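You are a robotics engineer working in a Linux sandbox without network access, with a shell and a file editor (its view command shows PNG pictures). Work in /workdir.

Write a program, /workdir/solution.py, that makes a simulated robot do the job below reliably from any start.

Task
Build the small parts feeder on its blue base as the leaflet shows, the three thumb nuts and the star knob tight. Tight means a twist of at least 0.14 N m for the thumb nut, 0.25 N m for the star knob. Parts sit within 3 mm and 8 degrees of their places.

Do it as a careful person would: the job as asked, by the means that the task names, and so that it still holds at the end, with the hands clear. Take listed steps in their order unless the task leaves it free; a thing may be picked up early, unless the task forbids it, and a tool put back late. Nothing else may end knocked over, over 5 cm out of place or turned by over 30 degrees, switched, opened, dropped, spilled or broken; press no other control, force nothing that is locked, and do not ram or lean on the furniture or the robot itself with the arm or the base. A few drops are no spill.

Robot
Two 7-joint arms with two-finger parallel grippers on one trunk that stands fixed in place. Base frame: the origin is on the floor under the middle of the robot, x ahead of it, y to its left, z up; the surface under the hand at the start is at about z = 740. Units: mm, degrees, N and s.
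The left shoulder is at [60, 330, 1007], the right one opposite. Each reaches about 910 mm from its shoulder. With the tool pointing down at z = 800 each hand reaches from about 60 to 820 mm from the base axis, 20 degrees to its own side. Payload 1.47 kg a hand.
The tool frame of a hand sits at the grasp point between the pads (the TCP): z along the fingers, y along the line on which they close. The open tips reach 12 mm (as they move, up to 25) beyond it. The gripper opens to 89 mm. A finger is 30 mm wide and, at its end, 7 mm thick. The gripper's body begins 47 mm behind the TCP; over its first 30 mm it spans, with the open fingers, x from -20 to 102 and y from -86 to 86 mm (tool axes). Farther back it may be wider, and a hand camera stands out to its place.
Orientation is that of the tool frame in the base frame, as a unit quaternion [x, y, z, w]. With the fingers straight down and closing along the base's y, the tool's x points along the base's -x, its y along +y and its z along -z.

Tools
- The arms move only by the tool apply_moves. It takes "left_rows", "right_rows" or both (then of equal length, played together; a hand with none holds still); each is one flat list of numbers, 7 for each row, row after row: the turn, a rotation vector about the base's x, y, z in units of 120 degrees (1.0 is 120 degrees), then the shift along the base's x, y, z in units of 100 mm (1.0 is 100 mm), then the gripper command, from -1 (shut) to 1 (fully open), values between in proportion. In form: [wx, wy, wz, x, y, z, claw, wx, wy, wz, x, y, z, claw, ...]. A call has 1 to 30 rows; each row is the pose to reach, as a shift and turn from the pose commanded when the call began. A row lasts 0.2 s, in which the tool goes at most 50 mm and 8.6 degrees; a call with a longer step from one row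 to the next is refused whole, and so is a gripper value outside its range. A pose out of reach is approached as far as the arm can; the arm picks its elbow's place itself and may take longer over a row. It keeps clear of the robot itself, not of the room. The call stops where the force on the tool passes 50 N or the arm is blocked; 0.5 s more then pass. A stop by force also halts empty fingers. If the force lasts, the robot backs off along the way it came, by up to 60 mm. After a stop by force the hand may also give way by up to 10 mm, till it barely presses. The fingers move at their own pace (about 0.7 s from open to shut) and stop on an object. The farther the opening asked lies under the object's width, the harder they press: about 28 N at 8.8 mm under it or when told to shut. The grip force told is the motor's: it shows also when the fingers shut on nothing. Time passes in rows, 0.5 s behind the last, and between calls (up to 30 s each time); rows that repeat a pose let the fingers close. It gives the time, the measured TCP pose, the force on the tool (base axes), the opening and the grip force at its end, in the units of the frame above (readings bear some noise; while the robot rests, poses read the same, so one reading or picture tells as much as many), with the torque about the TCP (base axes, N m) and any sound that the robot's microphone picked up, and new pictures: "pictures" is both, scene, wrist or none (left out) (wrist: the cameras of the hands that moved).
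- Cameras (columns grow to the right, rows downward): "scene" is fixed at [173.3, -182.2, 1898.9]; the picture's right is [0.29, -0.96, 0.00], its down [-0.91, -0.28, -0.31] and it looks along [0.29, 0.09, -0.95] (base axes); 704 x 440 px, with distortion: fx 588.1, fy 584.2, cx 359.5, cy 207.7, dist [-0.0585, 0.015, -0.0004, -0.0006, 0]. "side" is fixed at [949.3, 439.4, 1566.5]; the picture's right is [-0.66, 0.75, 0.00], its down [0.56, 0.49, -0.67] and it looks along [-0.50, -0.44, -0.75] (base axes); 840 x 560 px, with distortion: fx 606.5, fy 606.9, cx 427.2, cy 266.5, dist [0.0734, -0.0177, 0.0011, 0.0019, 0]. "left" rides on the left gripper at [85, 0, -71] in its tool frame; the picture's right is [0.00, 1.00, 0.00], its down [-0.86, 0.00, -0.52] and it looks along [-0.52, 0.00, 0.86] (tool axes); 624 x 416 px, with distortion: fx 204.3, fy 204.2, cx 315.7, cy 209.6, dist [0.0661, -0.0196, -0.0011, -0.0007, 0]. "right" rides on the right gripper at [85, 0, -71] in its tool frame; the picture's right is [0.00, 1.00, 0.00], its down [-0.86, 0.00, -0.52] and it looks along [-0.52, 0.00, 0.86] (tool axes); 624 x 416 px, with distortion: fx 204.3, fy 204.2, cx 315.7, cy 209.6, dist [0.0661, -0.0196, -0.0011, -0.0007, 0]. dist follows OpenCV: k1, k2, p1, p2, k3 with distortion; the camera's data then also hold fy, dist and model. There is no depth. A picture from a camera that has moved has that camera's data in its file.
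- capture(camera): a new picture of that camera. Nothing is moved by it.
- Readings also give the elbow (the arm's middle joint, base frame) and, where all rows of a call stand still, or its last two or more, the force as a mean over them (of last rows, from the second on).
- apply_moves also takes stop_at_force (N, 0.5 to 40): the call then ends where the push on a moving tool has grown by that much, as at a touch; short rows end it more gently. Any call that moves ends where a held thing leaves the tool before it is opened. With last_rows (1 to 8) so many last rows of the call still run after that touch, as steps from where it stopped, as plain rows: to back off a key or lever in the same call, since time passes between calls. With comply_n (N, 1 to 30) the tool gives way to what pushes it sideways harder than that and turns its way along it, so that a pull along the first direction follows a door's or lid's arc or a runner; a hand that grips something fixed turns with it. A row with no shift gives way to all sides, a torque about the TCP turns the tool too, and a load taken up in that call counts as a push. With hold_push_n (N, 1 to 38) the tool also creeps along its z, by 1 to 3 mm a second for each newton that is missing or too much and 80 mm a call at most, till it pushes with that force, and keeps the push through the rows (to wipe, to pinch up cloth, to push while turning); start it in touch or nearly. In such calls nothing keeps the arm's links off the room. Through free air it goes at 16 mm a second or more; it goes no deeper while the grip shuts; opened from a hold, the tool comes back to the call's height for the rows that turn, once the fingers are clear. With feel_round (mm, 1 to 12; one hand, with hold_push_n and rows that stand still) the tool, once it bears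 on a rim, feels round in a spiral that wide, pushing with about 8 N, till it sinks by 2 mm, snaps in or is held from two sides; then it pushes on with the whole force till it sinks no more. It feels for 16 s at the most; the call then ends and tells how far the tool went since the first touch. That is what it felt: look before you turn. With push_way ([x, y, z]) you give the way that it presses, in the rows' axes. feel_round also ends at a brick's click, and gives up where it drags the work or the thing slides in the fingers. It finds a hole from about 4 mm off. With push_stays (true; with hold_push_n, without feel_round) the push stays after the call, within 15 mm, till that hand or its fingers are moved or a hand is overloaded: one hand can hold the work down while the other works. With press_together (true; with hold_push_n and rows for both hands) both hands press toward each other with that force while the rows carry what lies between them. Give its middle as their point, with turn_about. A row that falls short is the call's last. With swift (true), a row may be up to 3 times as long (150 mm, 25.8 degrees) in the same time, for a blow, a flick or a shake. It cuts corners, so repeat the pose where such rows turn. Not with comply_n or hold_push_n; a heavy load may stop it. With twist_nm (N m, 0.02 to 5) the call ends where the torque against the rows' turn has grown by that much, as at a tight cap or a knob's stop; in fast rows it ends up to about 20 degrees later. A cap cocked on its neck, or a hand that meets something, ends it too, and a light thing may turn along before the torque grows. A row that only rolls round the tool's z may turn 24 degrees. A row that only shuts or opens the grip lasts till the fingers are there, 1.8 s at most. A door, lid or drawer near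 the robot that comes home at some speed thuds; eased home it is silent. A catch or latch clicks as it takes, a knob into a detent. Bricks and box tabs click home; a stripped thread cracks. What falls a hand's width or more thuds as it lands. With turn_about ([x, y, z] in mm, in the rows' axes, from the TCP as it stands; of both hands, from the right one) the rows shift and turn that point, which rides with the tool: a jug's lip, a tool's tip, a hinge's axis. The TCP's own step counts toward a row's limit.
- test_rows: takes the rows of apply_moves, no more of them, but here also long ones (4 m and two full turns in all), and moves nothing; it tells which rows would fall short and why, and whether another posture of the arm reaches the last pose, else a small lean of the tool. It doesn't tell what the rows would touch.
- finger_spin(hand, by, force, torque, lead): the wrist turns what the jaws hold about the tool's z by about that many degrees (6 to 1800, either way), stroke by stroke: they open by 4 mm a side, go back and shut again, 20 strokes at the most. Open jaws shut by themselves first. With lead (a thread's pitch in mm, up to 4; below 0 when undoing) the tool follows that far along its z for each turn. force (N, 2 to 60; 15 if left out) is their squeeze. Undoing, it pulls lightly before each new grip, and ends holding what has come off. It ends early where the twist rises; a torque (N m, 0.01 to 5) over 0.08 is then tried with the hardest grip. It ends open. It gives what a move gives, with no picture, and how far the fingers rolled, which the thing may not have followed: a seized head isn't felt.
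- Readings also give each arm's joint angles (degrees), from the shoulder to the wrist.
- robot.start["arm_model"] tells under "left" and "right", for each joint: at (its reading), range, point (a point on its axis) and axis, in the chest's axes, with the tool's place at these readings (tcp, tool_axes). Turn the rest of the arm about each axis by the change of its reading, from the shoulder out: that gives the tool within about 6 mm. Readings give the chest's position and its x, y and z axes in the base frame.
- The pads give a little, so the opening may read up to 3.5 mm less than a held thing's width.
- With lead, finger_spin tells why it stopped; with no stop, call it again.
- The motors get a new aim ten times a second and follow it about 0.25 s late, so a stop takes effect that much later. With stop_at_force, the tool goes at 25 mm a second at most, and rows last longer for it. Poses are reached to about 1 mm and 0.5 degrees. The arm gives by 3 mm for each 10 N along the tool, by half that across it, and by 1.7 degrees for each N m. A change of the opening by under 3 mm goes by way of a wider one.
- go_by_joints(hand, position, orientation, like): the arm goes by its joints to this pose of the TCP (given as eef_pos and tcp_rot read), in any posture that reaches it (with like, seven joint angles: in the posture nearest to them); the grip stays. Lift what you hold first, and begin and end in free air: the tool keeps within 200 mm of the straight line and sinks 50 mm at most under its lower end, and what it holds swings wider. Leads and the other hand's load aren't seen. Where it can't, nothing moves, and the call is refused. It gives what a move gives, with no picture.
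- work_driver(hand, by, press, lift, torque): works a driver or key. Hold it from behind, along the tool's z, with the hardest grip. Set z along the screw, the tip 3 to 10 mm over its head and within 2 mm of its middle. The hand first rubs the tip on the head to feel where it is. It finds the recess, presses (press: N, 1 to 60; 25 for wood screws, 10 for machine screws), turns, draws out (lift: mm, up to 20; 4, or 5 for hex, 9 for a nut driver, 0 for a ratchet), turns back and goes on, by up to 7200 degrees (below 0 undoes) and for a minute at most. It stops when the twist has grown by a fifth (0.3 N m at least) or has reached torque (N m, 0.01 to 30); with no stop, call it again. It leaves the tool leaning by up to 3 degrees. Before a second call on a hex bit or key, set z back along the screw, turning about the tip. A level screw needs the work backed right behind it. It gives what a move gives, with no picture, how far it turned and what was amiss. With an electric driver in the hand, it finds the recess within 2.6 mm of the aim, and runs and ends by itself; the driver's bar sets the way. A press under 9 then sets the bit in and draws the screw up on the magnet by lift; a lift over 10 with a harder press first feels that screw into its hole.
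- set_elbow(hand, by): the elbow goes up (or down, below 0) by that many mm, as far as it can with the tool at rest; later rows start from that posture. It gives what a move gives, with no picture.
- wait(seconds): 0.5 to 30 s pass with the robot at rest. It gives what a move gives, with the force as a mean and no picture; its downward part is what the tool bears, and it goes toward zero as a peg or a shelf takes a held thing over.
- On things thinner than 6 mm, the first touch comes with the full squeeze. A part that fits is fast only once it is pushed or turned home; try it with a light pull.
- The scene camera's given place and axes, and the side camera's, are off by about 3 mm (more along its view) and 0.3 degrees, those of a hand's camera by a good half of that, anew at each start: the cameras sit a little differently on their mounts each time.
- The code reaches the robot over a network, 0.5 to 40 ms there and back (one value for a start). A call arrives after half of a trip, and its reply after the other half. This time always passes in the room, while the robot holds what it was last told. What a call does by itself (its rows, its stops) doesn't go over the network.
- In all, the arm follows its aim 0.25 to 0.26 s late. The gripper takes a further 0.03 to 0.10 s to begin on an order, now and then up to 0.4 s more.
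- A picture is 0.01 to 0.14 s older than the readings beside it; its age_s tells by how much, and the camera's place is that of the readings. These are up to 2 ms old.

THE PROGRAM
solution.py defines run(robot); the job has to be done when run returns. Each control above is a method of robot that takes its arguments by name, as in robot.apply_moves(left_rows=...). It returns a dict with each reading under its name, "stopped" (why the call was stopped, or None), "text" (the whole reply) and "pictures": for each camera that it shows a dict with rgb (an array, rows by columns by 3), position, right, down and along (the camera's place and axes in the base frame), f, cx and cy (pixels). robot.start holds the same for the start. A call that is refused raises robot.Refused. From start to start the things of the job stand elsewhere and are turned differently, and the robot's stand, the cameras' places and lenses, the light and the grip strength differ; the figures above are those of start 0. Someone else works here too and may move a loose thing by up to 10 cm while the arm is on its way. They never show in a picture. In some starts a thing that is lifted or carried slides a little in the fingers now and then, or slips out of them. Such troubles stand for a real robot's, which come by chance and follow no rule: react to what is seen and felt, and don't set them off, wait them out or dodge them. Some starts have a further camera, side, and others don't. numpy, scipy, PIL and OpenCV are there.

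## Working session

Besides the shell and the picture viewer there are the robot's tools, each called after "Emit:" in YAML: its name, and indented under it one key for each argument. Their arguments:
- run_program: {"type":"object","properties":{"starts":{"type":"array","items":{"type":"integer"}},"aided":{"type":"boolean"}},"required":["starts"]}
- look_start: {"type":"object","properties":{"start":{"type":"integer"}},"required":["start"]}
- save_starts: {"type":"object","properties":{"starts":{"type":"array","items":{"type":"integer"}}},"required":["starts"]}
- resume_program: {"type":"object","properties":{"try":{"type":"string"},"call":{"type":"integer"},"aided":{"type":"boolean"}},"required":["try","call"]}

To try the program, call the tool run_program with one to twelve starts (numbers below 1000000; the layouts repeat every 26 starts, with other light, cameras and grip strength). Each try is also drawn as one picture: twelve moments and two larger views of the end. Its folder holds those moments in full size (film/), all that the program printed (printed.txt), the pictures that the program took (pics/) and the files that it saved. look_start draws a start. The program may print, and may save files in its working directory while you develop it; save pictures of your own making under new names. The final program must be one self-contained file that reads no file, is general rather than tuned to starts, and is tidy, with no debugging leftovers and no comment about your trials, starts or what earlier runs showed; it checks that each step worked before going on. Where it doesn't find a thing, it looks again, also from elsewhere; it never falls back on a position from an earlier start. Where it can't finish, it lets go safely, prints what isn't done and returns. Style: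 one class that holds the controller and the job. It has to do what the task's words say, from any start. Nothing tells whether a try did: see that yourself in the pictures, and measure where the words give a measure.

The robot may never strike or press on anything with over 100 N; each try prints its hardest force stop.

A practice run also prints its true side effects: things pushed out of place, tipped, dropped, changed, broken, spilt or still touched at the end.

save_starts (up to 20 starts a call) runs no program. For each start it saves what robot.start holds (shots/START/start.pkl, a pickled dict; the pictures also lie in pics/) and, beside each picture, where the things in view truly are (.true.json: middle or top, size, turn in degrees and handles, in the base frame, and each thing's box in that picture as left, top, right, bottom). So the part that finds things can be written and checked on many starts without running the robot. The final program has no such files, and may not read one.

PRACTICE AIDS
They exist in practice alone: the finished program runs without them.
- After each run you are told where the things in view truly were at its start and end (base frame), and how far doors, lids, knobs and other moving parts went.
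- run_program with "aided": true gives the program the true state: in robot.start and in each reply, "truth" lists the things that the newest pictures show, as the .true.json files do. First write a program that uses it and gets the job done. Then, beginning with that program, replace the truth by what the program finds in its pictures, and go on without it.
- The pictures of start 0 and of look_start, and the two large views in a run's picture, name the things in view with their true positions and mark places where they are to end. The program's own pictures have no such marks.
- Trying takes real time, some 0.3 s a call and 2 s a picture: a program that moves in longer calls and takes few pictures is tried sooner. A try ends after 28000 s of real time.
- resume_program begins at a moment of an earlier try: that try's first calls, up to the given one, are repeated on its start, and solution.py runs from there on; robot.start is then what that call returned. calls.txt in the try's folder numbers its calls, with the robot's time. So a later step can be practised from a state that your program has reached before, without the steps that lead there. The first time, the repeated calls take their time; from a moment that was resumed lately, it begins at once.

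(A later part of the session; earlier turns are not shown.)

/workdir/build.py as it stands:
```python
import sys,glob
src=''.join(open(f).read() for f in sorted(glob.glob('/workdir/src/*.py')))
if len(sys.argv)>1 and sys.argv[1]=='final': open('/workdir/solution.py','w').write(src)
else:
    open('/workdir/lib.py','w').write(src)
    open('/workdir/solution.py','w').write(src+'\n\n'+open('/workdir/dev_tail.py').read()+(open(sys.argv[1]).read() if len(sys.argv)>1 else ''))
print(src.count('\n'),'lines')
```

```bash
cd /workdir && cat src/n_look.py src/o_plan.py
```

```text
    # ------------------------------------------------------------ looking

    def picture(self, camera):
        """A raw view, with the solids of the robot that may cover parts of it."""
        view = bare_view(camera, self.robot.capture(camera=camera)["pictures"][camera])
        if camera in HANDS:
            view.given = shifted(view.given, self.tool(camera)[:3, 3] - (view.given @ inverse(HAND_CAMERA))[:3, 3])
        view.pose, view.covers = view.given @ self.mounts[camera], []
        for hand in HANDS:
            view.covers += moved(gripper(round(self.opening(hand)))[:10 if hand == camera else None], self.tool(hand))
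            bends = skeleton(hand, self.joints(hand))[0]
            view.covers += [ring(0, 85, (-50, norm(b - a) + 50), "white", frame(swing((0, 0, 1), b - a), a))
                            for a, b in zip(bends, bends[1:]) if hand != camera]
        return view

    def snap(self):
        """A view from the working hand, once it rests and, if it is empty, has opened."""
        self.set_claw(self.claw[self.hand] if self.held else OPEN)
        return develop(self.picture(self.hand), self.tints[self.hand])

    def sweep(self, places):
        """Raw views from places given for the left hand; the right one takes their mirror images."""
        views = []
        for hand in (self.hand, OTHER[self.hand]):
            self.use(hand)
            for x, y, tilt in places:
                for z in range(945, 1100, 50):
                    place = facing_out(x, -SIDE[hand] * y, z, tilt)
                    joints = posture(hand, place)
                    if joints is not None and self.room(joints, self.load_balls(), self.cloud()) > 25 and self.travel(place):
                        self.stay()
                        views.append(self.picture(hand))
                        break
        self.park()
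        return views + [self.picture(camera) for camera in self.mounts if camera not in HANDS]

    def overview(self, aside=0):
        """New views of the whole table."""
        near, far = self.area[0, 0] + 130 + aside, min(self.area[0, 0] + 330 + aside, 690)
        views = self.sweep([(near, 400 - aside, 0), (far, 400 - aside, 22), (far, 130 - aside, 22), (near, 130 - aside, 0)])
        return [develop(view, self.tints[view.camera]) for view in views]

    def look_at(self, thing, count):
        """Close views of a thing from directions well apart."""
        point, points = apply(thing.pose, thing.model.centre), apply(thing.pose, surface_points(thing.model, 24))
        balls, cloud, blockers, views = np.vstack([hand_balls(OPEN), self.load_balls()]), self.cloud(), self.solids(thing), []
        places, costs = map(np.array, zip(*vantages(self.hand, point, max(105 + thing.model.radius, FLOOR + 105 - point[2]))))
        eyes = (places @ HAND_CAMERA)[:, :3, 3]
        for _ in range(count):
            here, options = self.aim[self.hand], []
            guesses = costs + norm(places[:, :3, 3] - here[:3, 3]) / 300 + angle_between(places[:, :3, 0], here[:3, 0]) / 70
            for view in views:
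                guesses += np.maximum(55 - angle_between(eyes - point, view.pose[:3, 3] - point), 0) / 8
            for index in np.argsort(guesses):
                joints = posture(self.hand, places[index])
                if joints is not None and self.room(joints, balls, cloud) > 18:
                    covered = hidden(blockers + moved(gripper(OPEN)[:10], places[index]), points, eyes[index]).mean()
                    options.append((guesses[index] + 5 * covered + strain(joints) / 3 + np.abs(joints - self.joints()).max() / 120, index))
                if len(options) == 30:
                    break
            if any(self.travel(places[index], 1 + rank // 2) for rank, (_, index) in enumerate(sorted(options)[:4])):
                views.append(self.snap())
        return views or [self.snap()]

    def spot(self, name, views, area, count=1, heights=(0,)):
        """New things of one kind that the views may show, the likeliest first."""
        model, others, found, things = SHAPES[name], self.solids(), [], []
        for spot in likely_spots(model, views, area, others, count + 9, heights):
            found.append(find_at(model, spot, views, others))
            things = []
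            for place, quality in sorted(found, key=lambda pair: -pair[1]):
                if all(norm(apply(place, model.centre) - apply(other.pose, model.centre)) > 0.6 * model.radius for other in things):
                    things.append(new_thing(name, grounded(model, place), quality))
            if len(found) > count and sum(thing.quality > 0.95 for thing in things) >= count:
                break
        return things

    def calibrate(self, views):
        """Correct the mounts of the hands' cameras, and the place of the base, by views of it from all round."""
        close = []
        for hand in (self.hand, OTHER[self.hand]):
            self.use(hand)
            target = apply(self.base.pose, (0, 0, 34))
            outward = pose(yaw=bearing(target - SHOULDER[hand]))
            for yaw, tilt, reach in ((-130, 0, 230), (-45, -15, 200), (45, -15, 230), (130, 0, 200)):
                for extra, farther in itertools.product((0, -15, -30), (0, 40)):
                    turned = outward @ pose(pitch=extra) @ pose(yaw=180 + yaw) @ pose(pitch=tilt) @ DOWN
                    place = shifted(turned, target - apply(turned @ HAND_CAMERA, (0, 0, reach + farther)))
                    joints = posture(hand, place)
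                    if joints is not None and self.room(joints, self.load_balls(), self.cloud()) > 5 and self.travel(place):
                        close.append(self.snap())
                        break
        model = self.base.model
        starts = spread_over(self.base.pose[None, :3, :3], np.zeros(3),
                             grid_over(self.base.pose[:2, 3] + [(-20, -20), (20, 20)], 2, TABLE).reshape(-1, 3))
        start = starts[rate(model, starts, close, 2).argmax()].astype(float)
        self.base.pose = refine(model, start, close, (4, 3, 2, 1.5, 1, 0.7, 0.7), (20, 20, 0.1, 0.2, 0.2, 20), mounts=self.mounts)
        fixed = [view for view in views if view.camera not in HANDS]
        refine(model, self.base.pose, fixed, (12, 8, 5, 3, 2, 1), (0.01,) * 6, mounts=self.mounts)
        for view in views:
            view.pose = view.given @ self.mounts[view.camera]
        return close

    def survey(self):
        """Find the table, the base, the fixtures and all parts."""
        self.use(OTHER[self.hand])
        views = self.sweep([(340, 400, 0), (400, 130, 15)])
        self.tints = {camera: np.median([table_colour(view) for view in views if view.camera == camera], 0) for camera in self.mounts}
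        views = [develop(view, self.tints[view.camera]) for view in views]
        self.area = table_span(views)
        for name in ("feeder base", "leaflet"):
            self.things += self.spot(name, views, self.area)[:1]
        self.base = self.things[0]
        views = self.calibrate(views) + self.overview()
        self.area = table_span(views)
        self.things[1:] = []
        self.things += self.spot("leaflet", views, self.area)[:1]
        doubtful = []
        for name in SEARCH_ORDER:
            count, area, heights = max(1, sum(step.name == name for step in STEPS)), self.area, (0,)
            if name == "clamp washer":
                area, heights = (self.named("holders")[0].pose @ WASHER_POST)[:2, 3] + [(-8, -8), (8, 8)], (16,)
            found = self.spot(name, views, area, count, heights)
            found += [new_thing(name, self.base.pose, 0) for _ in range(count + 1)]
            self.things += found[:count]
            doubtful += [thing for thing in found[:count] if name in PARTS
                         and thing.quality < max(PARTS[name].sure, found[count].quality + 0.25)]
        for thing in doubtful:
            thing.lost = True

    def named(self, name):
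        return [thing for thing in self.things if thing.name == name]

    def match(self, thing, views, *more):
        """How well views agree with a thing's pose, and how much of it they show past the other things and more solids."""
        total, shown = judge(thing.model, thing.pose, views, self.solids(thing) + list(more), 0.8)
        return total / (shown + 0.1), shown

    def gone(self, thing, views, *more):
        quality, shown = self.match(thing, views, *more)
        return shown > 0.6 and quality < 0.1

    def audit(self, views, point):
        """Mark the loose parts round a point as lost that the views show to be gone from their places."""
        for thing in self.loose():
            if not (thing.lost or thing.checked) and norm(thing.pose[:3, 3] - point) < 150 + thing.model.radius:
                thing.lost = self.gone(thing, views)

    def lose(self, thing, place):
        """Note that a thing has fallen from a pose, and where it would land."""
        points, others = surface_points(thing.model, 200), self.solids(thing)
        while lowest(thing.model, place) > TABLE + 2 and (distance(others, apply(place, points)) < 0).mean() < 0.02:
            place = raised(place, -3)
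        thing.pose, thing.lost = place, True
        self.shaken |= norm(place[:2, 3] - self.base.pose[:2, 3]) < 130 + thing.model.radius

    def inspect(self, thing):
        """Look closely at a thing and correct its pose, or mark it as lost. Gives the views."""
        model, views = thing.model, self.look_at(thing, 2 + (thing.lost or lean(thing.pose) > 9 or thing.name == "thumb nut"))
        place, thing.quality = find_at(model, apply(thing.pose, anchor_of(model)), views, self.solids(thing), thing.pose)
        thing.lost, thing.checked = thing.quality < PARTS[thing.name].sure, True
        if not thing.lost and thing is self.base:
            self.move_feeder(grounded(model, place) @ inverse(thing.pose))
        elif not thing.lost:
            thing.pose = squared(model, grounded(model, place))
        return views

    def locate(self, thing):
        """Make sure of a loose thing's pose; where it is gone, search near by and then everywhere. One that
        stays hidden is kept clear of where it was last, and is looked for again when it is needed."""
        last, views = thing.pose, self.inspect(thing)
        self.audit(views, last[:3, 3])
        for aside in (None, 0, 60, -40):
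            if not thing.lost:
                return
            area = np.clip(last[:2, 3] + [(-160, -160), (160, 160)], *self.area) if aside is None else self.area
            views = views if aside is None else self.overview(aside)
            for guess in self.spot(thing.name, views, area, 1, self.levels(area)):
                if thing.lost and guess.quality > PARTS[thing.name].sure / 3:
                    change = guess.pose @ inverse(thing.pose)
                    for moving in self.feeder() if thing is self.base else [thing]:
                        moving.pose = change @ moving.pose
                    self.use(self.nearest_hand(thing.pose))
                    self.inspect(thing)
        if thing.lost and thing.name in (self.base.name, self.open_steps()[0].name):
            raise RuntimeError(f"the {thing.name} is not to be found")
        if thing.lost:
            thing.pose, thing.lost = last, False

    def levels(self, area):
        """The heights above the table at which a loose thing may rest in an area."""
        tops = {"feeder base": 34, "drive plate": 7, "feeder bowl": 4}
        return [0] + [thing.pose[2, 3] + tops[thing.name] - TABLE for thing in self.feeder()
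                      if thing.name in tops and norm(np.clip(thing.pose[:2, 3], *area) - thing.pose[:2, 3]) < 80]

    def feeder(self):
        return [self.base] + [thing for thing in self.things if thing.step]

    def track(self, carrier, views, *more):
        """Correct the place of the whole feeder by views of one of its large parts."""
        place = refine(carrier.model, carrier.pose, views, (2.5, 1.5, 1, 0.7), (0.7, 0.7, 0.02, 0.02, 0.02, 0.5),
                       self.solids(carrier) + list(more))
        self.move_feeder(place @ inverse(carrier.pose))

    def move_feeder(self, change):
        for thing in self.feeder():
            thing.pose = change @ thing.pose

    def nearest_hand(self, place):
        return min(HANDS, key=lambda hand: norm(place[:3, 3] - SHOULDER[hand]) - 60 * (hand == self.hand))

    # ------------------------------------------------------------ planning

    def effort(self, hand, tool, grip, cloud):
        """What it costs a hand to work at a pose, and how wide it may open there; None if it cannot."""
        tips = lowest_tip(tool, grip.width)
        joints = posture(hand, tool) if lowest_corner(tool) > TABLE + 3 and tips > TABLE + 0.45 else None
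        ready = tool @ pose(z=-BACK_OFF)
        above = raised(ready, max(30, FLOOR + 30 - ready[2, 3]))
        if joints is None or posture(hand, ready) is None or posture(hand, above) is None:
            return None
        arm = arm_balls(skeleton(hand, joints)[0])
        if (np.minimum(cloud.query(arm[:, :3])[0], arm[:, 2] - TABLE) - arm[:, 3]).min() < 5:
            return None
        balls = hand_balls(OPEN)
        from_trunk = least_gap(np.vstack([np.c_[apply(tool, balls[:, :3]), balls[:, 3]], arm[-5:]]), body_balls(hand))
        if from_trunk < 22:
            return None
        failed = sum(name == hand and norm(difference(tool, place)) < 20 for name, place in self.failures)
        cost = strain(joints) / 2 + 1 / (0.5 + tips - TABLE) + max(55 - from_trunk, 0) / 5 + 5 * failed
        points, options = apply(inverse(tool), cloud.data[norm(cloud.data - apply(tool, (0, 0, -90))) < 200]), []
        back = np.array([0, 0, BACK_OFF])
        passed = np.vstack([points + way for way in (0, back / 2, back, back - 25 * tool[2, :3], back - 60 * tool[2, :3])])
        shut = finger_room(grip.width, np.vstack([points - height * tool[2, :3] for height in (0, 12, 25)]))
        for gap in (7, 4, 2.5) if shut > 0.4 else ():
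            room = min(shut, finger_room(grip.width + 2 * gap, passed))
            if room > 0.4:
                options.append((cost + 4 / (0.5 + room) + 4 / gap, grip.width + 2 * gap))
            if room > min(3, shut - 0.1):
                break
        return Record(cost=min(options)[0], opening=min(options)[1], joints=joints, tool=tool, failed=failed) if options else None

    def pickups(self, thing, grip, cloud):
        """The ways to take a thing by a grip, one for each hand that can."""
        tool, own = thing.pose @ grip.pose, apply(inverse(grip.pose), thing.model.cloud)
        for hand in HANDS if workable(tool) else ():
            take = self.effort(hand, tool, grip, cloud)
            if take and min(finger_room(take.opening, np.vstack([own, own + (0, 0, BACK_OFF)])), finger_room(grip.width + 7, own)) > 0.5:
                cost = grip.cost + take.cost + 6 * abs(tool[2, 1]) + 0.7 * (hand != self.hand)
                yield Record(hand=hand, grip=grip, take=take, cost=cost)

    def plan_fit(self, thing, seat, *but):
        """The best way to take a thing straight to its seat, or None."""
        cloud, known, best = self.cloud(thing, *but), {}, None
        thread = PARTS[thing.name].thread
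        short = 0 if thread else PARTS[thing.name].short
        for grip in sorted((grip for grip in PARTS[thing.name].grips if grip.fits), key=lambda grip: grip.cost):
            if best and grip.cost > best.grip.cost and grip.cost + 4 > best.cost:
                break
            for move, place in itertools.product(self.pickups(thing, grip, cloud), alike(thing.model, seat)):
                tool = raised(place, short) @ grip.pose
                key = (move.hand, *tool.round(1).ravel())
                if key not in known:
                    known[key] = leave = self.effort(move.hand, tool, grip, cloud)
                    if leave and thread:
                        leave.cost += 300 / (10 + np.ptp(free_roll(move.hand, leave.joints, tool, thread["opening"], cloud)))
                best = cheaper(best, move, known[key], place, True)
        return best

    def free_spots(self, thing, cloud, hand):
        """Bare places on the table for a hand to put a thing, in reach of the hand nearest to the base; and their costs."""
        grid = grid_over(self.area + np.outer((1, -1), (1, 1)) * (35 + thing.model.radius / 2), 10, TABLE).reshape(-1, 3)
        room = cKDTree(cloud.data[:, :2]).query(grid[:, :2])[0] - 0.9 * thing.model.radius
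        builder = min(HANDS, key=lambda name: norm(SHOULDER[name] - self.base.pose[:3, 3]))
        own, other = (norm((grid - SHOULDER[name])[:, :2]) for name in (hand, builder))
        costs = 120 / np.maximum(room, 1) + (norm(grid - thing.pose[:3, 3]) + norm(grid - self.base.pose[:3, 3])) / 400
        edge = np.abs(grid[:, None, :2] - self.area).min((1, 2))
        costs += np.maximum(own - 680, 0) / 30 + np.maximum(other - 620, 0) / 30 + np.maximum(160 - edge, 0) / 25
        usable = np.flatnonzero((room > 12) & (np.minimum(own, other) > 280) & (own < 830) & (other < 690))
        spots = []
        for index in usable[np.argsort(costs[usable])]:
            if len(spots) < 14 and all(norm(grid[index] - spot) > 60 for spot, _ in spots):
                spots.append((grid[index], costs[index]))
        return spots

    def releases(self, thing, as_it_lies):
        """Grips with poses over the origin in which they can let a thing go, and their costs, the cheapest
        first. These leave it upright or nearer to that, or else as it lies now."""
        now, flat, found = lean(thing.pose), flattened(thing.pose), []
        for grip in (grip for grip in PARTS[thing.name].grips if workable(thing.pose @ grip.pose)):
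            turns = [(pose(pitch=tilt * sign) @ pose(yaw=-grip.yaw), tilt % 90 / 10 + 20 * (tilt > 45))
                     for tilt in PARTS[thing.name].leans for sign in (1, -1) if tilt == 0 < sign or 0 < tilt < now - 40]
            for place, cost in [(flat, 0), (shifted(thing.pose, -thing.pose[:3, 3]), 4)] if as_it_lies else turns:
                tool = place @ grip.pose
                if workable(tool):
                    rest = 0.5 - lowest(thing.model, place)
                    height = max(rest, 1.5 - lowest_tip(tool, grip.width), 4 - lowest_corner(tool))
                    cost += (height - rest) / 1.5 + 2 * (2 + tool[2, 2] + (thing.pose @ grip.pose)[2, 2])
                    found += [(cost, grip, raised(place, height))] * int(height < rest + 6)
        return sorted(found, key=lambda release: release[0] + release[1].cost)

    def plan_rest(self, thing, *but):
        """The best way to put a thing on a free spot, or None. If it cannot be raised from
        where it lies, it is moved and turned so that it can."""
        cloud, best = self.cloud(thing, *but), None
        spots = {hand: self.free_spots(thing, cloud, hand) for hand in HANDS}

        @functools.cache
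        def leads_on(x, y, yaw):
            there = new_thing(thing.name, pose(x, y, yaw=yaw) @ flattened(thing.pose), 0)
            there.pose = raised(there.pose, TABLE - lowest(thing.model, there.pose))
            return any(move.cost < 12 for _, grip, _ in self.releases(there, False) for move in self.pickups(there, grip, cloud))

        for as_it_lies in (False, True)[:1 + int(lean(thing.pose) > 9)]:
            for cost, grip, place in [] if best else self.releases(thing, as_it_lies):
                if best and cost + grip.cost + 8 > best.cost:
                    break
                for move in self.pickups(thing, grip, cloud):
                    for (spot, toll), yaw in itertools.product(spots[move.hand], ROUND):
                        promising = best is None or cost + move.cost + toll + 2.5 < best.cost
                        if promising and (not as_it_lies or leads_on(*spot[:2], yaw)):
                            goal = pose(*spot, yaw=yaw) @ place
                            best = cheaper(best, move, self.effort(move.hand, goal @ grip.pose, grip, cloud), goal, False, cost + toll)
        return best

    def plan_drag(self, thing):
        """The best stroke that draws a small thing over the table by a fingertip on its top, or None."""
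        cloud, points = self.cloud(thing), apply(thing.pose, thing.model.cloud)
        if thing.model.radius > 60 or points[:, 2].min() > TABLE + 12:
            return None
        aside = norm((points - points.mean(0))[:, :2])
        top = points[(points[:, 2] - aside ** 2 / 30 + 0.4 * cloud.query(points)[0]).argmax()]

        def freedom(way):
            edge = min(((top + way)[:2] - self.area[0]).min(), (self.area[1] - (top + way)[:2]).min(), 100)
            return edge / 10 + sum(cloud.query(points + share * way)[0].min() ** 0.5 for share in (0.2, 0.5, 1))

        for way in sorted((turn(2, angle)[:, 0] * 60 for angle in ROUND), key=freedom, reverse=True)[:6]:
            strokes = [Record(hand=hand, tool=touch.pose, way=way, cost=touch.cost + start.cost + end.cost)
                       for hand in HANDS for touch in by_a_corner(top + (0, 0, 3), 0)
                       if (start := self.effort(hand, touch.pose, touch, cloud))
                       and (end := self.effort(hand, shifted(touch.pose, way), touch, cloud))]
            if strokes:
                return min(strokes, key=lambda stroke: stroke.cost)
        return None
```

```bash
cd /workdir && cat src/p_work.py; cat dev_tail.py
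```

```text
    # ------------------------------------------------------------ handling

    def reach(self, thing, hand, tool, opening):
        """Bring a hand to a pose at a thing, if a last look shows the thing in its place. True if it got there."""
        self.use(hand)
        ready = tool @ pose(z=-BACK_OFF)
        if not self.travel(self.hover_over(ready)):
            return False
        quality, shown = self.match(thing, [self.snap()])
        if shown > 0.3 and quality < 0.15:
            return False
        for other in self.things:
            other.checked = False
        self.claw[hand] = opening
        if self.glide(ready, 5, stop_at_force=8):
            self.settle(ready, 1.2)
            if self.shift(tool[:3, 2] * BACK_OFF, 5, stop_at_force=8):
                self.settle(tool, 0.8)
            if norm(self.tool()[:3, 3] - tool[:3, 3]) < 2.5:
                return True
        self.withdraw(opening)
        return False

    def pick(self, thing, move):
        """Take a thing and lift it clear. True if it is in the hand."""
        grip = move.grip
        if not self.reach(thing, move.hand, move.take.tool, move.take.opening):
            return False
        slide = apply(inverse(self.tool()) @ thing.pose, grip.point) - apply(inverse(grip.pose), grip.point)
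        self.set_claw(0)
        if not self.holding(grip):
            self.withdraw(move.take.opening)
            return False
        self.held, thing.grip = thing, grip
        thing.grasp = thing.taken = shifted(inverse(grip.pose), slide * (1, 0, 1))
        self.shift((0, 0, 12), 4, stop_at_force=25)
        self.rise()
        return True

    def drag(self, thing):
        """Press the shut fingertips on a thing that cannot be gripped, and draw it toward open space."""
        if stroke := self.plan_drag(thing):
            if self.reach(thing, stroke.hand, stroke.tool, 0):
                self.stay(5, **pressing(4))
                self.shift(stroke.way, 3, **pressing(4))
                self.shift((0, 0, 5))
                thing.pose = shifted(thing.pose, stroke.way)
                self.withdraw(0)
            self.failed(stroke.tool)
        thing.lost = True

    def withdraw(self, opening):
        """Open the hand and draw it back into free air."""
        if self.held:
            self.held.pose, self.held = self.tool() @ self.held.grasp, None
        self.set_claw(opening)
        self.shift(-self.tool()[:3, 2] * BACK_OFF, 8)
        self.rise()

    def carry_over(self, goal, height):
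        """Bring the held thing to a height above a pose. True if there was a way."""
        if not self.travel(self.hover_over(raised(goal @ inverse(self.held.grasp), height - 15))):
            return False
        self.sight()
        self.glide(raised(goal @ inverse(self.held.grasp), height), 5, stop_at_force=4)
        return True

    def sight(self):
        """Correct the held thing's pose in the hand by a new view; it may have slid down or tipped. Gives the view."""
        thing, view, tool = self.held, self.snap(), self.tool()
        model, fingers, by_rim = thing.model, view.covers[:8], thing.grip.width < 5
        start, pivot = tool @ thing.taken, frame(thing.grip.pose[:3, :3], thing.grip.point)
        down = unit(tool[:3, 1] * tool[2, 1] - (0, 0, 1))
        tilts = range(-12, 13, 3)
        trials = np.array([shifted(start, slide * down) @ pivot @ pose(pitch=pitch, roll=roll) @ inverse(pivot)
                           for slide in np.arange(-3, 20, 1.5) for pitch in tilts for roll in (tilts if by_rim else [0])])

        def fit(seed, across, along):
            leeway = (across, 0.3, along, 3 if by_rim else 0.3, 1, 0.3)
            return refine(model, seed, [view], (4, 3, 2, 1.5, 1, 0.7), leeway, fingers, pivot=pivot)

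        places = [fit(seed, 1.5, 0.3) for seed in [start, *distinct(model, trials, rate(model, trials, [view], 1), 5, 3)]]
        slid = fit(start, 0.3, 3)
        if (start @ pivot - slid @ pivot)[2, 3] > 1.5:
            places[0] = slid
        totals, shown = np.transpose([judge(model, place, [view], fingers) for place in places])
        best = totals.argmax() if totals.max() > max(1.4 * totals[0] + 0.22 * shown[0], 0.6 * shown[0]) else 0
        thing.grasp = inverse(tool) @ places[best]
        if best:
            thing.taken = thing.grasp
        return view

    def lower(self, goal, beyond):
        """Lower the held thing until it touches, a little beyond a goal at the most, whether it has slid or not."""
        end = min((goal @ tool)[2, 3] for tool in (inverse(self.held.grasp), self.held.grip.pose)) - beyond
        self.shift((0, 0, end - self.aim[self.hand][2, 3]), 2, stop_at_force=3)

    def set_down(self, goal, opening):
        """Put the held thing on the table or a holder. True if there was a way."""
        if not self.carry_over(goal, 8):
            return False
        self.swing_to(raised(goal @ inverse(self.held.grasp), 8), self.joints())
        self.lower(goal, 0.5)
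        self.withdraw(opening)
        return True

    def rub(self, radius):
        """Slide the held part about under a light push, out along a spiral and back, so that it drops into its seat."""
        share = np.arange(1, 31) / 30
        size, angle = radius * np.minimum(1.3 * np.sin(np.pi * share), 1), 7 * np.pi * share
        start = self.aim[self.hand] @ self.held.grasp
        path = [start @ pose(r * np.cos(a), r * np.sin(a), yaw=r / 2 * np.sin(1.6 * a)) for r, a in zip(size, angle)]
        self.send([place @ inverse(self.held.grasp) for place in path], **pressing(4))

    def insert(self, goal, carrier):
        """Bring the held part down into its seat. True if it went in."""
        thing, part = self.held, PARTS[self.held.name]
        home, seat, clear = carrier.pose, inverse(carrier.pose) @ goal, part.entry + 3
        if not self.carry_over(goal, clear + 2):
            return False

        def gap():
            return (self.tool() @ thing.grasp)[2, 3] - goal[2, 3] - part.short

        for radius in (1.3, 1.8, 2.3, 3, 1.8, 4):
            views, load = [self.sight()], moved(thing.model.solids, self.tool() @ thing.grasp)
            if norm(difference(thing.grasp @ thing.grip.pose, np.eye(4))[3:]) > 5:
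                return False
            self.move_feeder(home @ inverse(carrier.pose))
            self.track(carrier, views, *load)
            if self.gone(carrier, views, *load):
                self.base.lost = True
                return False
            self.swing_to(raised(carrier.pose @ seat @ inverse(thing.grasp), clear), self.joints())
            self.lower(raised(goal, 0 if part.thread else part.short), 1.5)
            for _ in range(3):
                before = gap()
                if before > 1.5:
                    self.rub(radius)
                if gap() > before - 1:
                    break
            if gap() < np.clip((part.entry - part.short) / 2, 1.5, 5):
                break
            self.shift((0, 0, clear + 3 - gap() - part.short), 4)
        else:
            return False
        if part.push:
            self.stay(4, **pressing(part.push))
            self.shift((0, 0, 0.3 * part.push))
        return True

    def tighten(self, goal, tight, squeeze, opening):
        """Start the held nut or knob on its thread and run it down stroke by stroke. Once it is snug, slow strokes with
        the hardest grip draw it tight; while the fingers slip, less margin is asked of each. True if it came to a stop."""
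        thing, hand = self.held, self.hand
        start, yaw = self.tool() @ thing.grasp, bearing(self.tool()[:3, 1]) - 90
        tool = pose(*(start + goal)[:2, 3] / 2, (goal @ thing.grip.pose)[2, 3], yaw=yaw) @ DOWN
        low, high = free_roll(hand, self.joints(), tool, opening, self.cloud())

        def stroke(closed, end, step, limit):
            self.claw[hand] = opening
            self.roll_to(tool @ pose(yaw=low), 23)
            self.claw[hand] = closed
            turned = self.roll_to(raised(tool, -0.6) @ pose(yaw=end), step, twist_nm=limit)
            tool[:2, 3] += np.clip(np.multiply(self.reading[f"{hand}_wrist_force"][:2], 0.06), -0.5, 0.5)
            return not turned and self.holding(thing.grip)

        rolls = [*range(0, low, -8), *range(low, high + 1, 8)]
        self.send([start @ pose(yaw=-roll) @ inverse(thing.grasp) for roll in rolls], **pressing(4))
        thing.pose, self.held, rounds = goal, None, 0
        self.set_claw(opening)
        self.swing_to(tool @ pose(yaw=rolls[-1]), self.joints())
        for _ in range(6000 // (high - low + 20)):
            if stroke(thing.grip.width - squeeze, high, 23, 0.1):
                rounds += 1
                if any(stroke(0, min(high, low + 70), 4, margin * tight) for margin in (1.4, 1.3, 1.2, 1.12, 1.05)):
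                    return True
            if not self.holding(thing.grip):
                break
            if rounds == 3:
                print(f"The {thing.name} is as tight as the fingers can turn it; they slip at about the twist asked for.")
                return True
        return False

    def seated(self, thing, step):
        """Whether a thing's pose is that of a step's seat; if so it is noted as built in."""
        carrier = self.named(step.carrier)[0]
        seat = carrier.pose @ step.seat
        off = difference(thing.pose, nearest_alike(thing.model, seat, thing.pose))
        square = norm(off[3:5]) < 1 + 60 / thing.model.radius and (abs(off[5]) < 6 or PARTS[thing.name].thread)
        if square and norm(off[:2]) < 2.2 and abs(off[2]) < 2 and (carrier.step or carrier is self.base):
            thing.pose, thing.step = shifted(seat @ pose(yaw=off[5]), (*off[:2], 0)), step
        return thing.step is not None

    def verify(self, steps, things):
        """Look whether parts sit in the seats of their steps."""
        carrier = self.named(steps[0].carrier)[0]
        views = self.look_at(things[0], 2) if len(things) == 1 else self.look_at(carrier, 3)
        self.track(carrier, views)
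        for step, thing in zip(steps, things):
            others, thing.step = self.solids(thing), None
            seeds = [thing.pose @ pose(yaw=yaw) for yaw in (0, 15, 30, 45) if yaw == 0 or thing.name == "star knob"]
            places = [polish(thing.model, seed, views, others, tumbled) for seed in seeds for tumbled in (False, True)]
            thing.pose, thing.quality = likeliest(thing.model, places, views, others)
            if thing.quality < 0.5 * PARTS[thing.name].sure or not self.seated(thing, step):
                self.locate(thing)
                self.seated(thing, step)

    def recheck(self):
        """Look again at the parts that are built in but neither clamped nor hidden by a later one."""
        if any(thing.model.radius > 60 and self.on_feeder(thing) for thing in self.loose()):
            return
        exposed, self.shaken = [], False
        for thing in (thing for step in STEPS for thing in self.things if thing.step is step):
            exposed = [] if PARTS[thing.name].thread else [thing] if thing.model.radius > 60 else exposed + [thing]
        if exposed:
            self.verify([thing.step for thing in exposed], exposed)

    # ------------------------------------------------------------ the job

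    def loose(self):
        return [thing for thing in self.things[1:] if thing.name in PARTS and thing.step is None]

    def on_feeder(self, thing):
        return norm(apply(inverse(self.base.pose), apply(thing.pose, thing.model.cloud))[:, :2]).min() < 84

    def choose(self, step):
        """The thing to handle next for a step, the part itself or what is in its way; its seat, if it
        is to go there; and the move for it, or None if nothing can be gripped."""
        seat = self.named(step.carrier)[0].pose @ step.seat
        parts = sorted((thing for thing in self.loose() if thing.name == step.name),
                       key=lambda thing: (not self.on_feeder(thing), lean(thing.pose) > 9, norm(thing.pose[:3, 3] - seat[:3, 3])))
        intruders = [thing for thing in self.loose()
                     if self.on_feeder(thing) and (thing is not parts[0] or thing.name == "drive plate")]
        options = [(thing, None) for thing in intruders] + [(thing, seat) for thing in parts]
        for thing, goal in options:
            if move := self.plan(thing, goal):
                return thing, goal, move
        for thing, goal in options:
            for other in sorted(self.loose(), key=lambda other: norm(other.pose[:3, 3] - thing.pose[:3, 3]))[1:4]:
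                if move := self.plan(thing, goal, other) and self.plan(other, None):
                    return other, None, move
        return *min(options, key=lambda option: option[0].checked), None

    def plan(self, thing, goal, *but):
        """A move that takes a thing to its seat if there is one; else to a better place on the table, or None."""
        fit = None if goal is None else self.plan_fit(thing, goal, *but)
        return fit if fit and fit.take.failed < 2 else self.plan_rest(thing, *but) or fit

    def lost(self):
        return [thing for thing in [self.base] + self.loose() if thing.lost]

    def advance(self, step):
        """Make one move toward a step of the leaflet."""
        while self.lost():
            self.use(self.nearest_hand(self.lost()[0].pose))
            self.locate(self.lost()[0])
        if self.shaken or step.name == "drive plate":
            self.recheck()
        fallen = (thing for thing in self.loose() if thing.name == step.name and not PARTS[step.name].thread)
        if step is not self.open_steps()[0] or any(self.seated(thing, step) for thing in fallen):
            return
        thing, goal, hoped = self.choose(step)
        self.use(hoped.hand if hoped else self.nearest_hand(thing.pose))
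        self.locate(thing)
        if self.lost():
            return
        if move := self.plan(thing, goal):
            self.carry_out(step, thing, move)
        elif not hoped:
            self.drag(thing)

    def carry_out(self, step, thing, move):
        """Build a thing in and check it, or put it down elsewhere, as a move says; if that fails, put it back."""
        origin, thread = thing.pose, PARTS[thing.name].thread
        if not self.pick(thing, move):
            self.failed(move.take.tool)
        elif move.fits and self.insert(move.goal, self.named(step.carrier)[0]):
            tight = thread and self.tighten(move.goal, **thread)
            self.withdraw(move.leave.opening)
            thing.pose = move.goal
            self.verify([step], [thing])
            self.shaken |= thing.step is None
            if thread and norm(thing.pose[:2, 3] - move.goal[:2, 3]) < 4 and not (tight and thing.step):
                thing.step = None
                raise RuntimeError(f"the {thing.name} does not run down tight on its thread")
        elif move.fits or not self.set_down(move.goal, move.leave.opening):
            self.failed(move.leave.tool)
            self.rise()
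            if not self.set_down(origin, move.take.opening):
                raise RuntimeError(f"there is no free way for the {thing.name}")

    def failed(self, tool):
        """Note that the working hand did not get on at a pose; it may have touched the feeder."""
        self.failures.append((self.hand, tool))
        self.shaken |= norm(tool[:2, 3] - self.base.pose[:2, 3]) < 250

    def open_steps(self):
        return [step for step in STEPS if not any(thing.step is step for thing in self.things)]

    def build(self):
        tries = []
        try:
            self.survey()
            while steps := self.open_steps():
                tries.append(steps[0])
                if sum(step is steps[0] for step in tries) > 30:
                    raise RuntimeError(f"the {steps[0].name} would not go in")
                try:
                    self.advance(steps[0])
                except InterruptedError:
                    self.withdraw(self.opening() + 14)
                if not self.open_steps():
                    self.recheck()
        except (RuntimeError, self.robot.Refused) as trouble:
            print(f"Stopped: {trouble}. Not done: {', '.join(step.name for step in self.open_steps())}.")
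            self.let_go()
        self.travel(PARK[self.hand])

    def let_go(self):
        """Lower what is in the hand until something bears it, and leave it there."""
        thing, self.held = self.held, None
        if thing:
            self.shift((0, 0, TABLE - lowest(thing.model, self.tool() @ thing.grasp)), 4, stop_at_force=4)
            self.withdraw(self.opening() + 14)


def run(robot):
    FeederBuilder(robot).build()
# ---- development recorder
import re, pickle, time, traceback, copy, os
LIMIT = 2700
np.set_printoptions(suppress=True, precision=2, linewidth=200)
LOG = []; TRACE = []; CUR = {}
def say(*a):
    b = CUR.get('b'); t = b.reading['t'] if b else 0
    TRACE.append(f"{t:7.1f} #{len(LOG)} " + ' '.join(str(x) for x in a)); flush()
def flush():
    open('trace.txt', 'w').write('\n'.join(TRACE) + '\n')
def brief(T): return f"[{T[0,3]:.1f} {T[1,3]:.1f} {T[2,3]:.1f} y{bearing(T[:,0]):.1f} t{lean(T):.1f}]"
def state(b):
    return dict(things=[{k: (next((i for i, x in enumerate(STEPS) if x is v), None) if k == 'step' else v) for k, v in vars(t).items() if k != 'model'} for t in b.things], mounts=dict(b.mounts), tints=dict(b.tints), hand=b.hand,
                held=next((i for i, t in enumerate(b.things) if t is b.held), None), area=b.area, failures=list(b.failures), aim=dict(b.aim), claw=dict(b.claw),
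                reading={k: v for k, v in b.reading.items() if k not in ('pictures', 'arm_model', 'truth')})
class Rec:
    def __init__(s, r): s.r = r; s.start = r.start; s.Refused = r.Refused; s.truth = {}
    def __getattr__(s, n):
        def f(**k):
            if CUR['b'].reading['t'] > LIMIT or os.path.exists('/workdir/STOP'): raise KeyError('dev limit')
            try: r = getattr(s.r, n)(**k)
            except s.Refused as e:
                say('REFUSED', n, e); raise
            e = dict(n=n, k=k, r={a: v for a, v in r.items() if a != 'pictures'})
            if n == 'capture':
                p = dict(r['pictures'][k['camera']]); p['png'] = cv2.imencode('.png', p.pop('rgb'))[1]; e['pic'] = p; e['state'] = state(CUR['b'])
                s.last = r.get('truth') or []
            LOG.append(n)
            with open('log.pkl', 'ab') as fh: pickle.dump(e, fh)
            opts = ' '.join(f'{a}={v}' for a, v in k.items() if a in ('stop_at_force', 'hold_push_n', 'comply_n', 'twist_nm'))
            if n != 'capture':
                b = CUR['b']; h = b.hand; s.now = r.get('truth') or []
                sound = [l for l in r['text'].split('\n') if 'sound' in l or 'heard' in l or 'rolled' in l or 'stops so far' in l]
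                if r.get('stopped') or 'twist_nm' in k or 'hold_push_n' in k or 'thud' in r['text'] or 'click' in r['text'] or 'crack' in r['text']:
                    why = re.sub(r'; the commanded.*|in row|the force on the tool|\(.*? hand\)| as was asked', '', str(r.get('stopped') or ''))
                    say('  ', n[:6], opts, r[h + '_eef_pos'], 'F', r[h + '_wrist_force'], 'o', r[h + '_opening'], (f"T{r[h + '_ft_torque'][2]} g{r[h + '_grip_force']} j{r[h + '_joint angles'][6]} {near(r, h)}" if 'twist_nm' in k else ''), why, ' '.join(sound), inhand(b, r))
            return r
        return f
def near(r, h):
    L = r.get('truth') or []
    if not L: return ''
    x = min(L, key=lambda x: norm(np.array(r[h + '_eef_pos']) - x['centre']) + 99 * (x['name'].split()[-1] not in ('nut', 'knob')))
    return f"{x['centre']} y{x['yaw']} base{[(t['centre'][:2], t['yaw']) for t in L if t['name'].endswith('base')]}"
def inhand(b, r):
    t = b.held; L = [x for x in r.get('truth') or [] if t and x['name'].endswith(t.name)]
    if not L: return ''
    h = b.hand; P = frame(Rotation.from_quat(r[h + '_tcp_rot']).as_matrix(), r[h + '_eef_pos']) @ t.grasp
    c = apply(P, t.model.centre); x = min(L, key=lambda x: norm(c - x['centre']))
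    return f"held d{(c - x['centre']).round(1)} t{lean(P):.0f}/{x['tilt']}"
def vs_truth(t):
    L = [x for x in getattr(CUR['b'].robot, 'last', []) if x['name'].endswith(t.name)]
    if not L: return ''
    c = apply(t.pose, t.model.centre); x = min(L, key=lambda x: norm(c - x['centre']))
    return f"truth d{(c - x['centre']).round(1)} y{x['yaw']} t{x['tilt']}"
def hook(name, after):
    f = getattr(FeederBuilder, name, None)
    if f is None: return
    def g(self, *a, **k):
        c = time.process_time(); CUR['grasp'] = self.held and self.held.grasp; r = f(self, *a, **k)
        try: m = after(self, r, *a)
        except Exception as e: m = 'HOOK ' + repr(e)
        if m is not None: say(name, m, f'({time.process_time() - c:.1f}s)')
        return r
    setattr(FeederBuilder, name, g)
def mv(m): return 'None' if not m else f"{m.hand} c{m.cost:.1f} w{m.grip.width} take{brief(m.take.tool)} o{m.take.opening:.0f} leave{brief(m.leave.tool)} o{m.leave.opening:.0f} goal{brief(m.goal)}"
hook('spot', lambda b, r, n, *a: n + ' ' + '; '.join(f'q{t.quality:.2f}{brief(t.pose)}' for t in r))
hook('calibrate', lambda b, r, *a: f"{len(r)} views base{brief(b.base.pose)} " + ' '.join(f'{c}{difference(m, np.eye(4)).round(2)}' for c, m in b.mounts.items()))
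hook('inspect', lambda b, r, t, *a: f'{t.name} {b.hand} {len(r)}v q{t.quality:.2f}{"LOST" * int(t.lost)}{brief(t.pose)} {vs_truth(t)}')
hook('audit', lambda b, r, *a: ' '.join(t.name for t in b.things if t.lost) or None)
hook('plan', lambda b, r, t, *a: f'{t.name} {"FIT" if r and r.fits else "REST"} {mv(r)}')
hook('pick', lambda b, r, t, *a: f"{t.name} {r} o{b.opening():.1f} g{b.reading[b.hand + '_grip_force']} F{b.reading[b.hand + '_wrist_force']} {inhand(b, b.reading)}")
hook('sight', lambda b, r, *a: f"{difference(b.held.grasp @ pose(*b.held.grip.point), CUR['grasp'] @ pose(*b.held.grip.point)).round(1)} o{b.opening():.1f} {inhand(b, b.reading)}")
hook('travel', lambda b, r, g, *a: None if r else 'FAILED ' + brief(g))
hook('insert', lambda b, r, g, c: f"{r} at{difference(b.tool() @ b.held.grasp, g).round(1)} {inhand(b, b.reading)}")
hook('lose', lambda b, r, t, *a: t.name + brief(t.pose))
hook('tighten', lambda b, r, *a: str(r))
hook('set_down', lambda b, r, *a: str(r))
hook('gone', lambda b, r, t, *a: t.name if r else None)
hook('seated', lambda b, r, t, st: None if norm(CUR['off'][:2]) > 60 else f"{t.name} {r} q{t.quality:.2f} off{CUR['off'].round(1)} {vs_truth(t)}" + ' ====' * r)
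_seated = FeederBuilder.seated
def seated(b, t, st):
    CUR['off'] = difference(t.pose, nearest_alike(t.model, b.named(st.carrier)[0].pose @ st.seat, t.pose)); return _seated(b, t, st)
FeederBuilder.seated = seated
def run(robot):
    b = CUR['b'] = FeederBuilder(Rec(robot))
    try: b.build()
    except Exception: say(traceback.format_exc()); print(traceback.format_exc()[-300:])
    say('END'); flush(); import resource; print('t', b.reading['t'], 'cpu', round(time.process_time()), 'MB', resource.getrusage(0).ru_maxrss // 1024)
```

```bash
cd /workdir && python3 build.py final && (python3 -m pyflakes solution.py 2>&1 | head); python3 - <<'E'
import ast,re,collections
s=open('/workdir/solution.py').read()
t=ast.parse(s)
names=[n.name for n in ast.walk(t) if isinstance(n,(ast.FunctionDef,ast.ClassDef))]
names+=[x.id for n in t.body if isinstance(n,ast.Assign) for tt in n.targets for x in ast.walk(tt) if isinstance(x,ast.Name)]
for n in names:
    if len(re.findall(r'\b'+n+r'\b',s))<2: print('unused',n)
print(collections.Counter(len(l)//10*10 for l in s.split('\n') if len(l)>110))
E
ls STOP 2>/dev/null; df -h /workdir | tail -1
```

```text
2112 lines
python3.13: No module named pyflakes
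unused __init__
Counter({110: 78, 120: 52, 130: 16, 140: 2})
/dev/vda        252G  5.6G   76G   7% /
```

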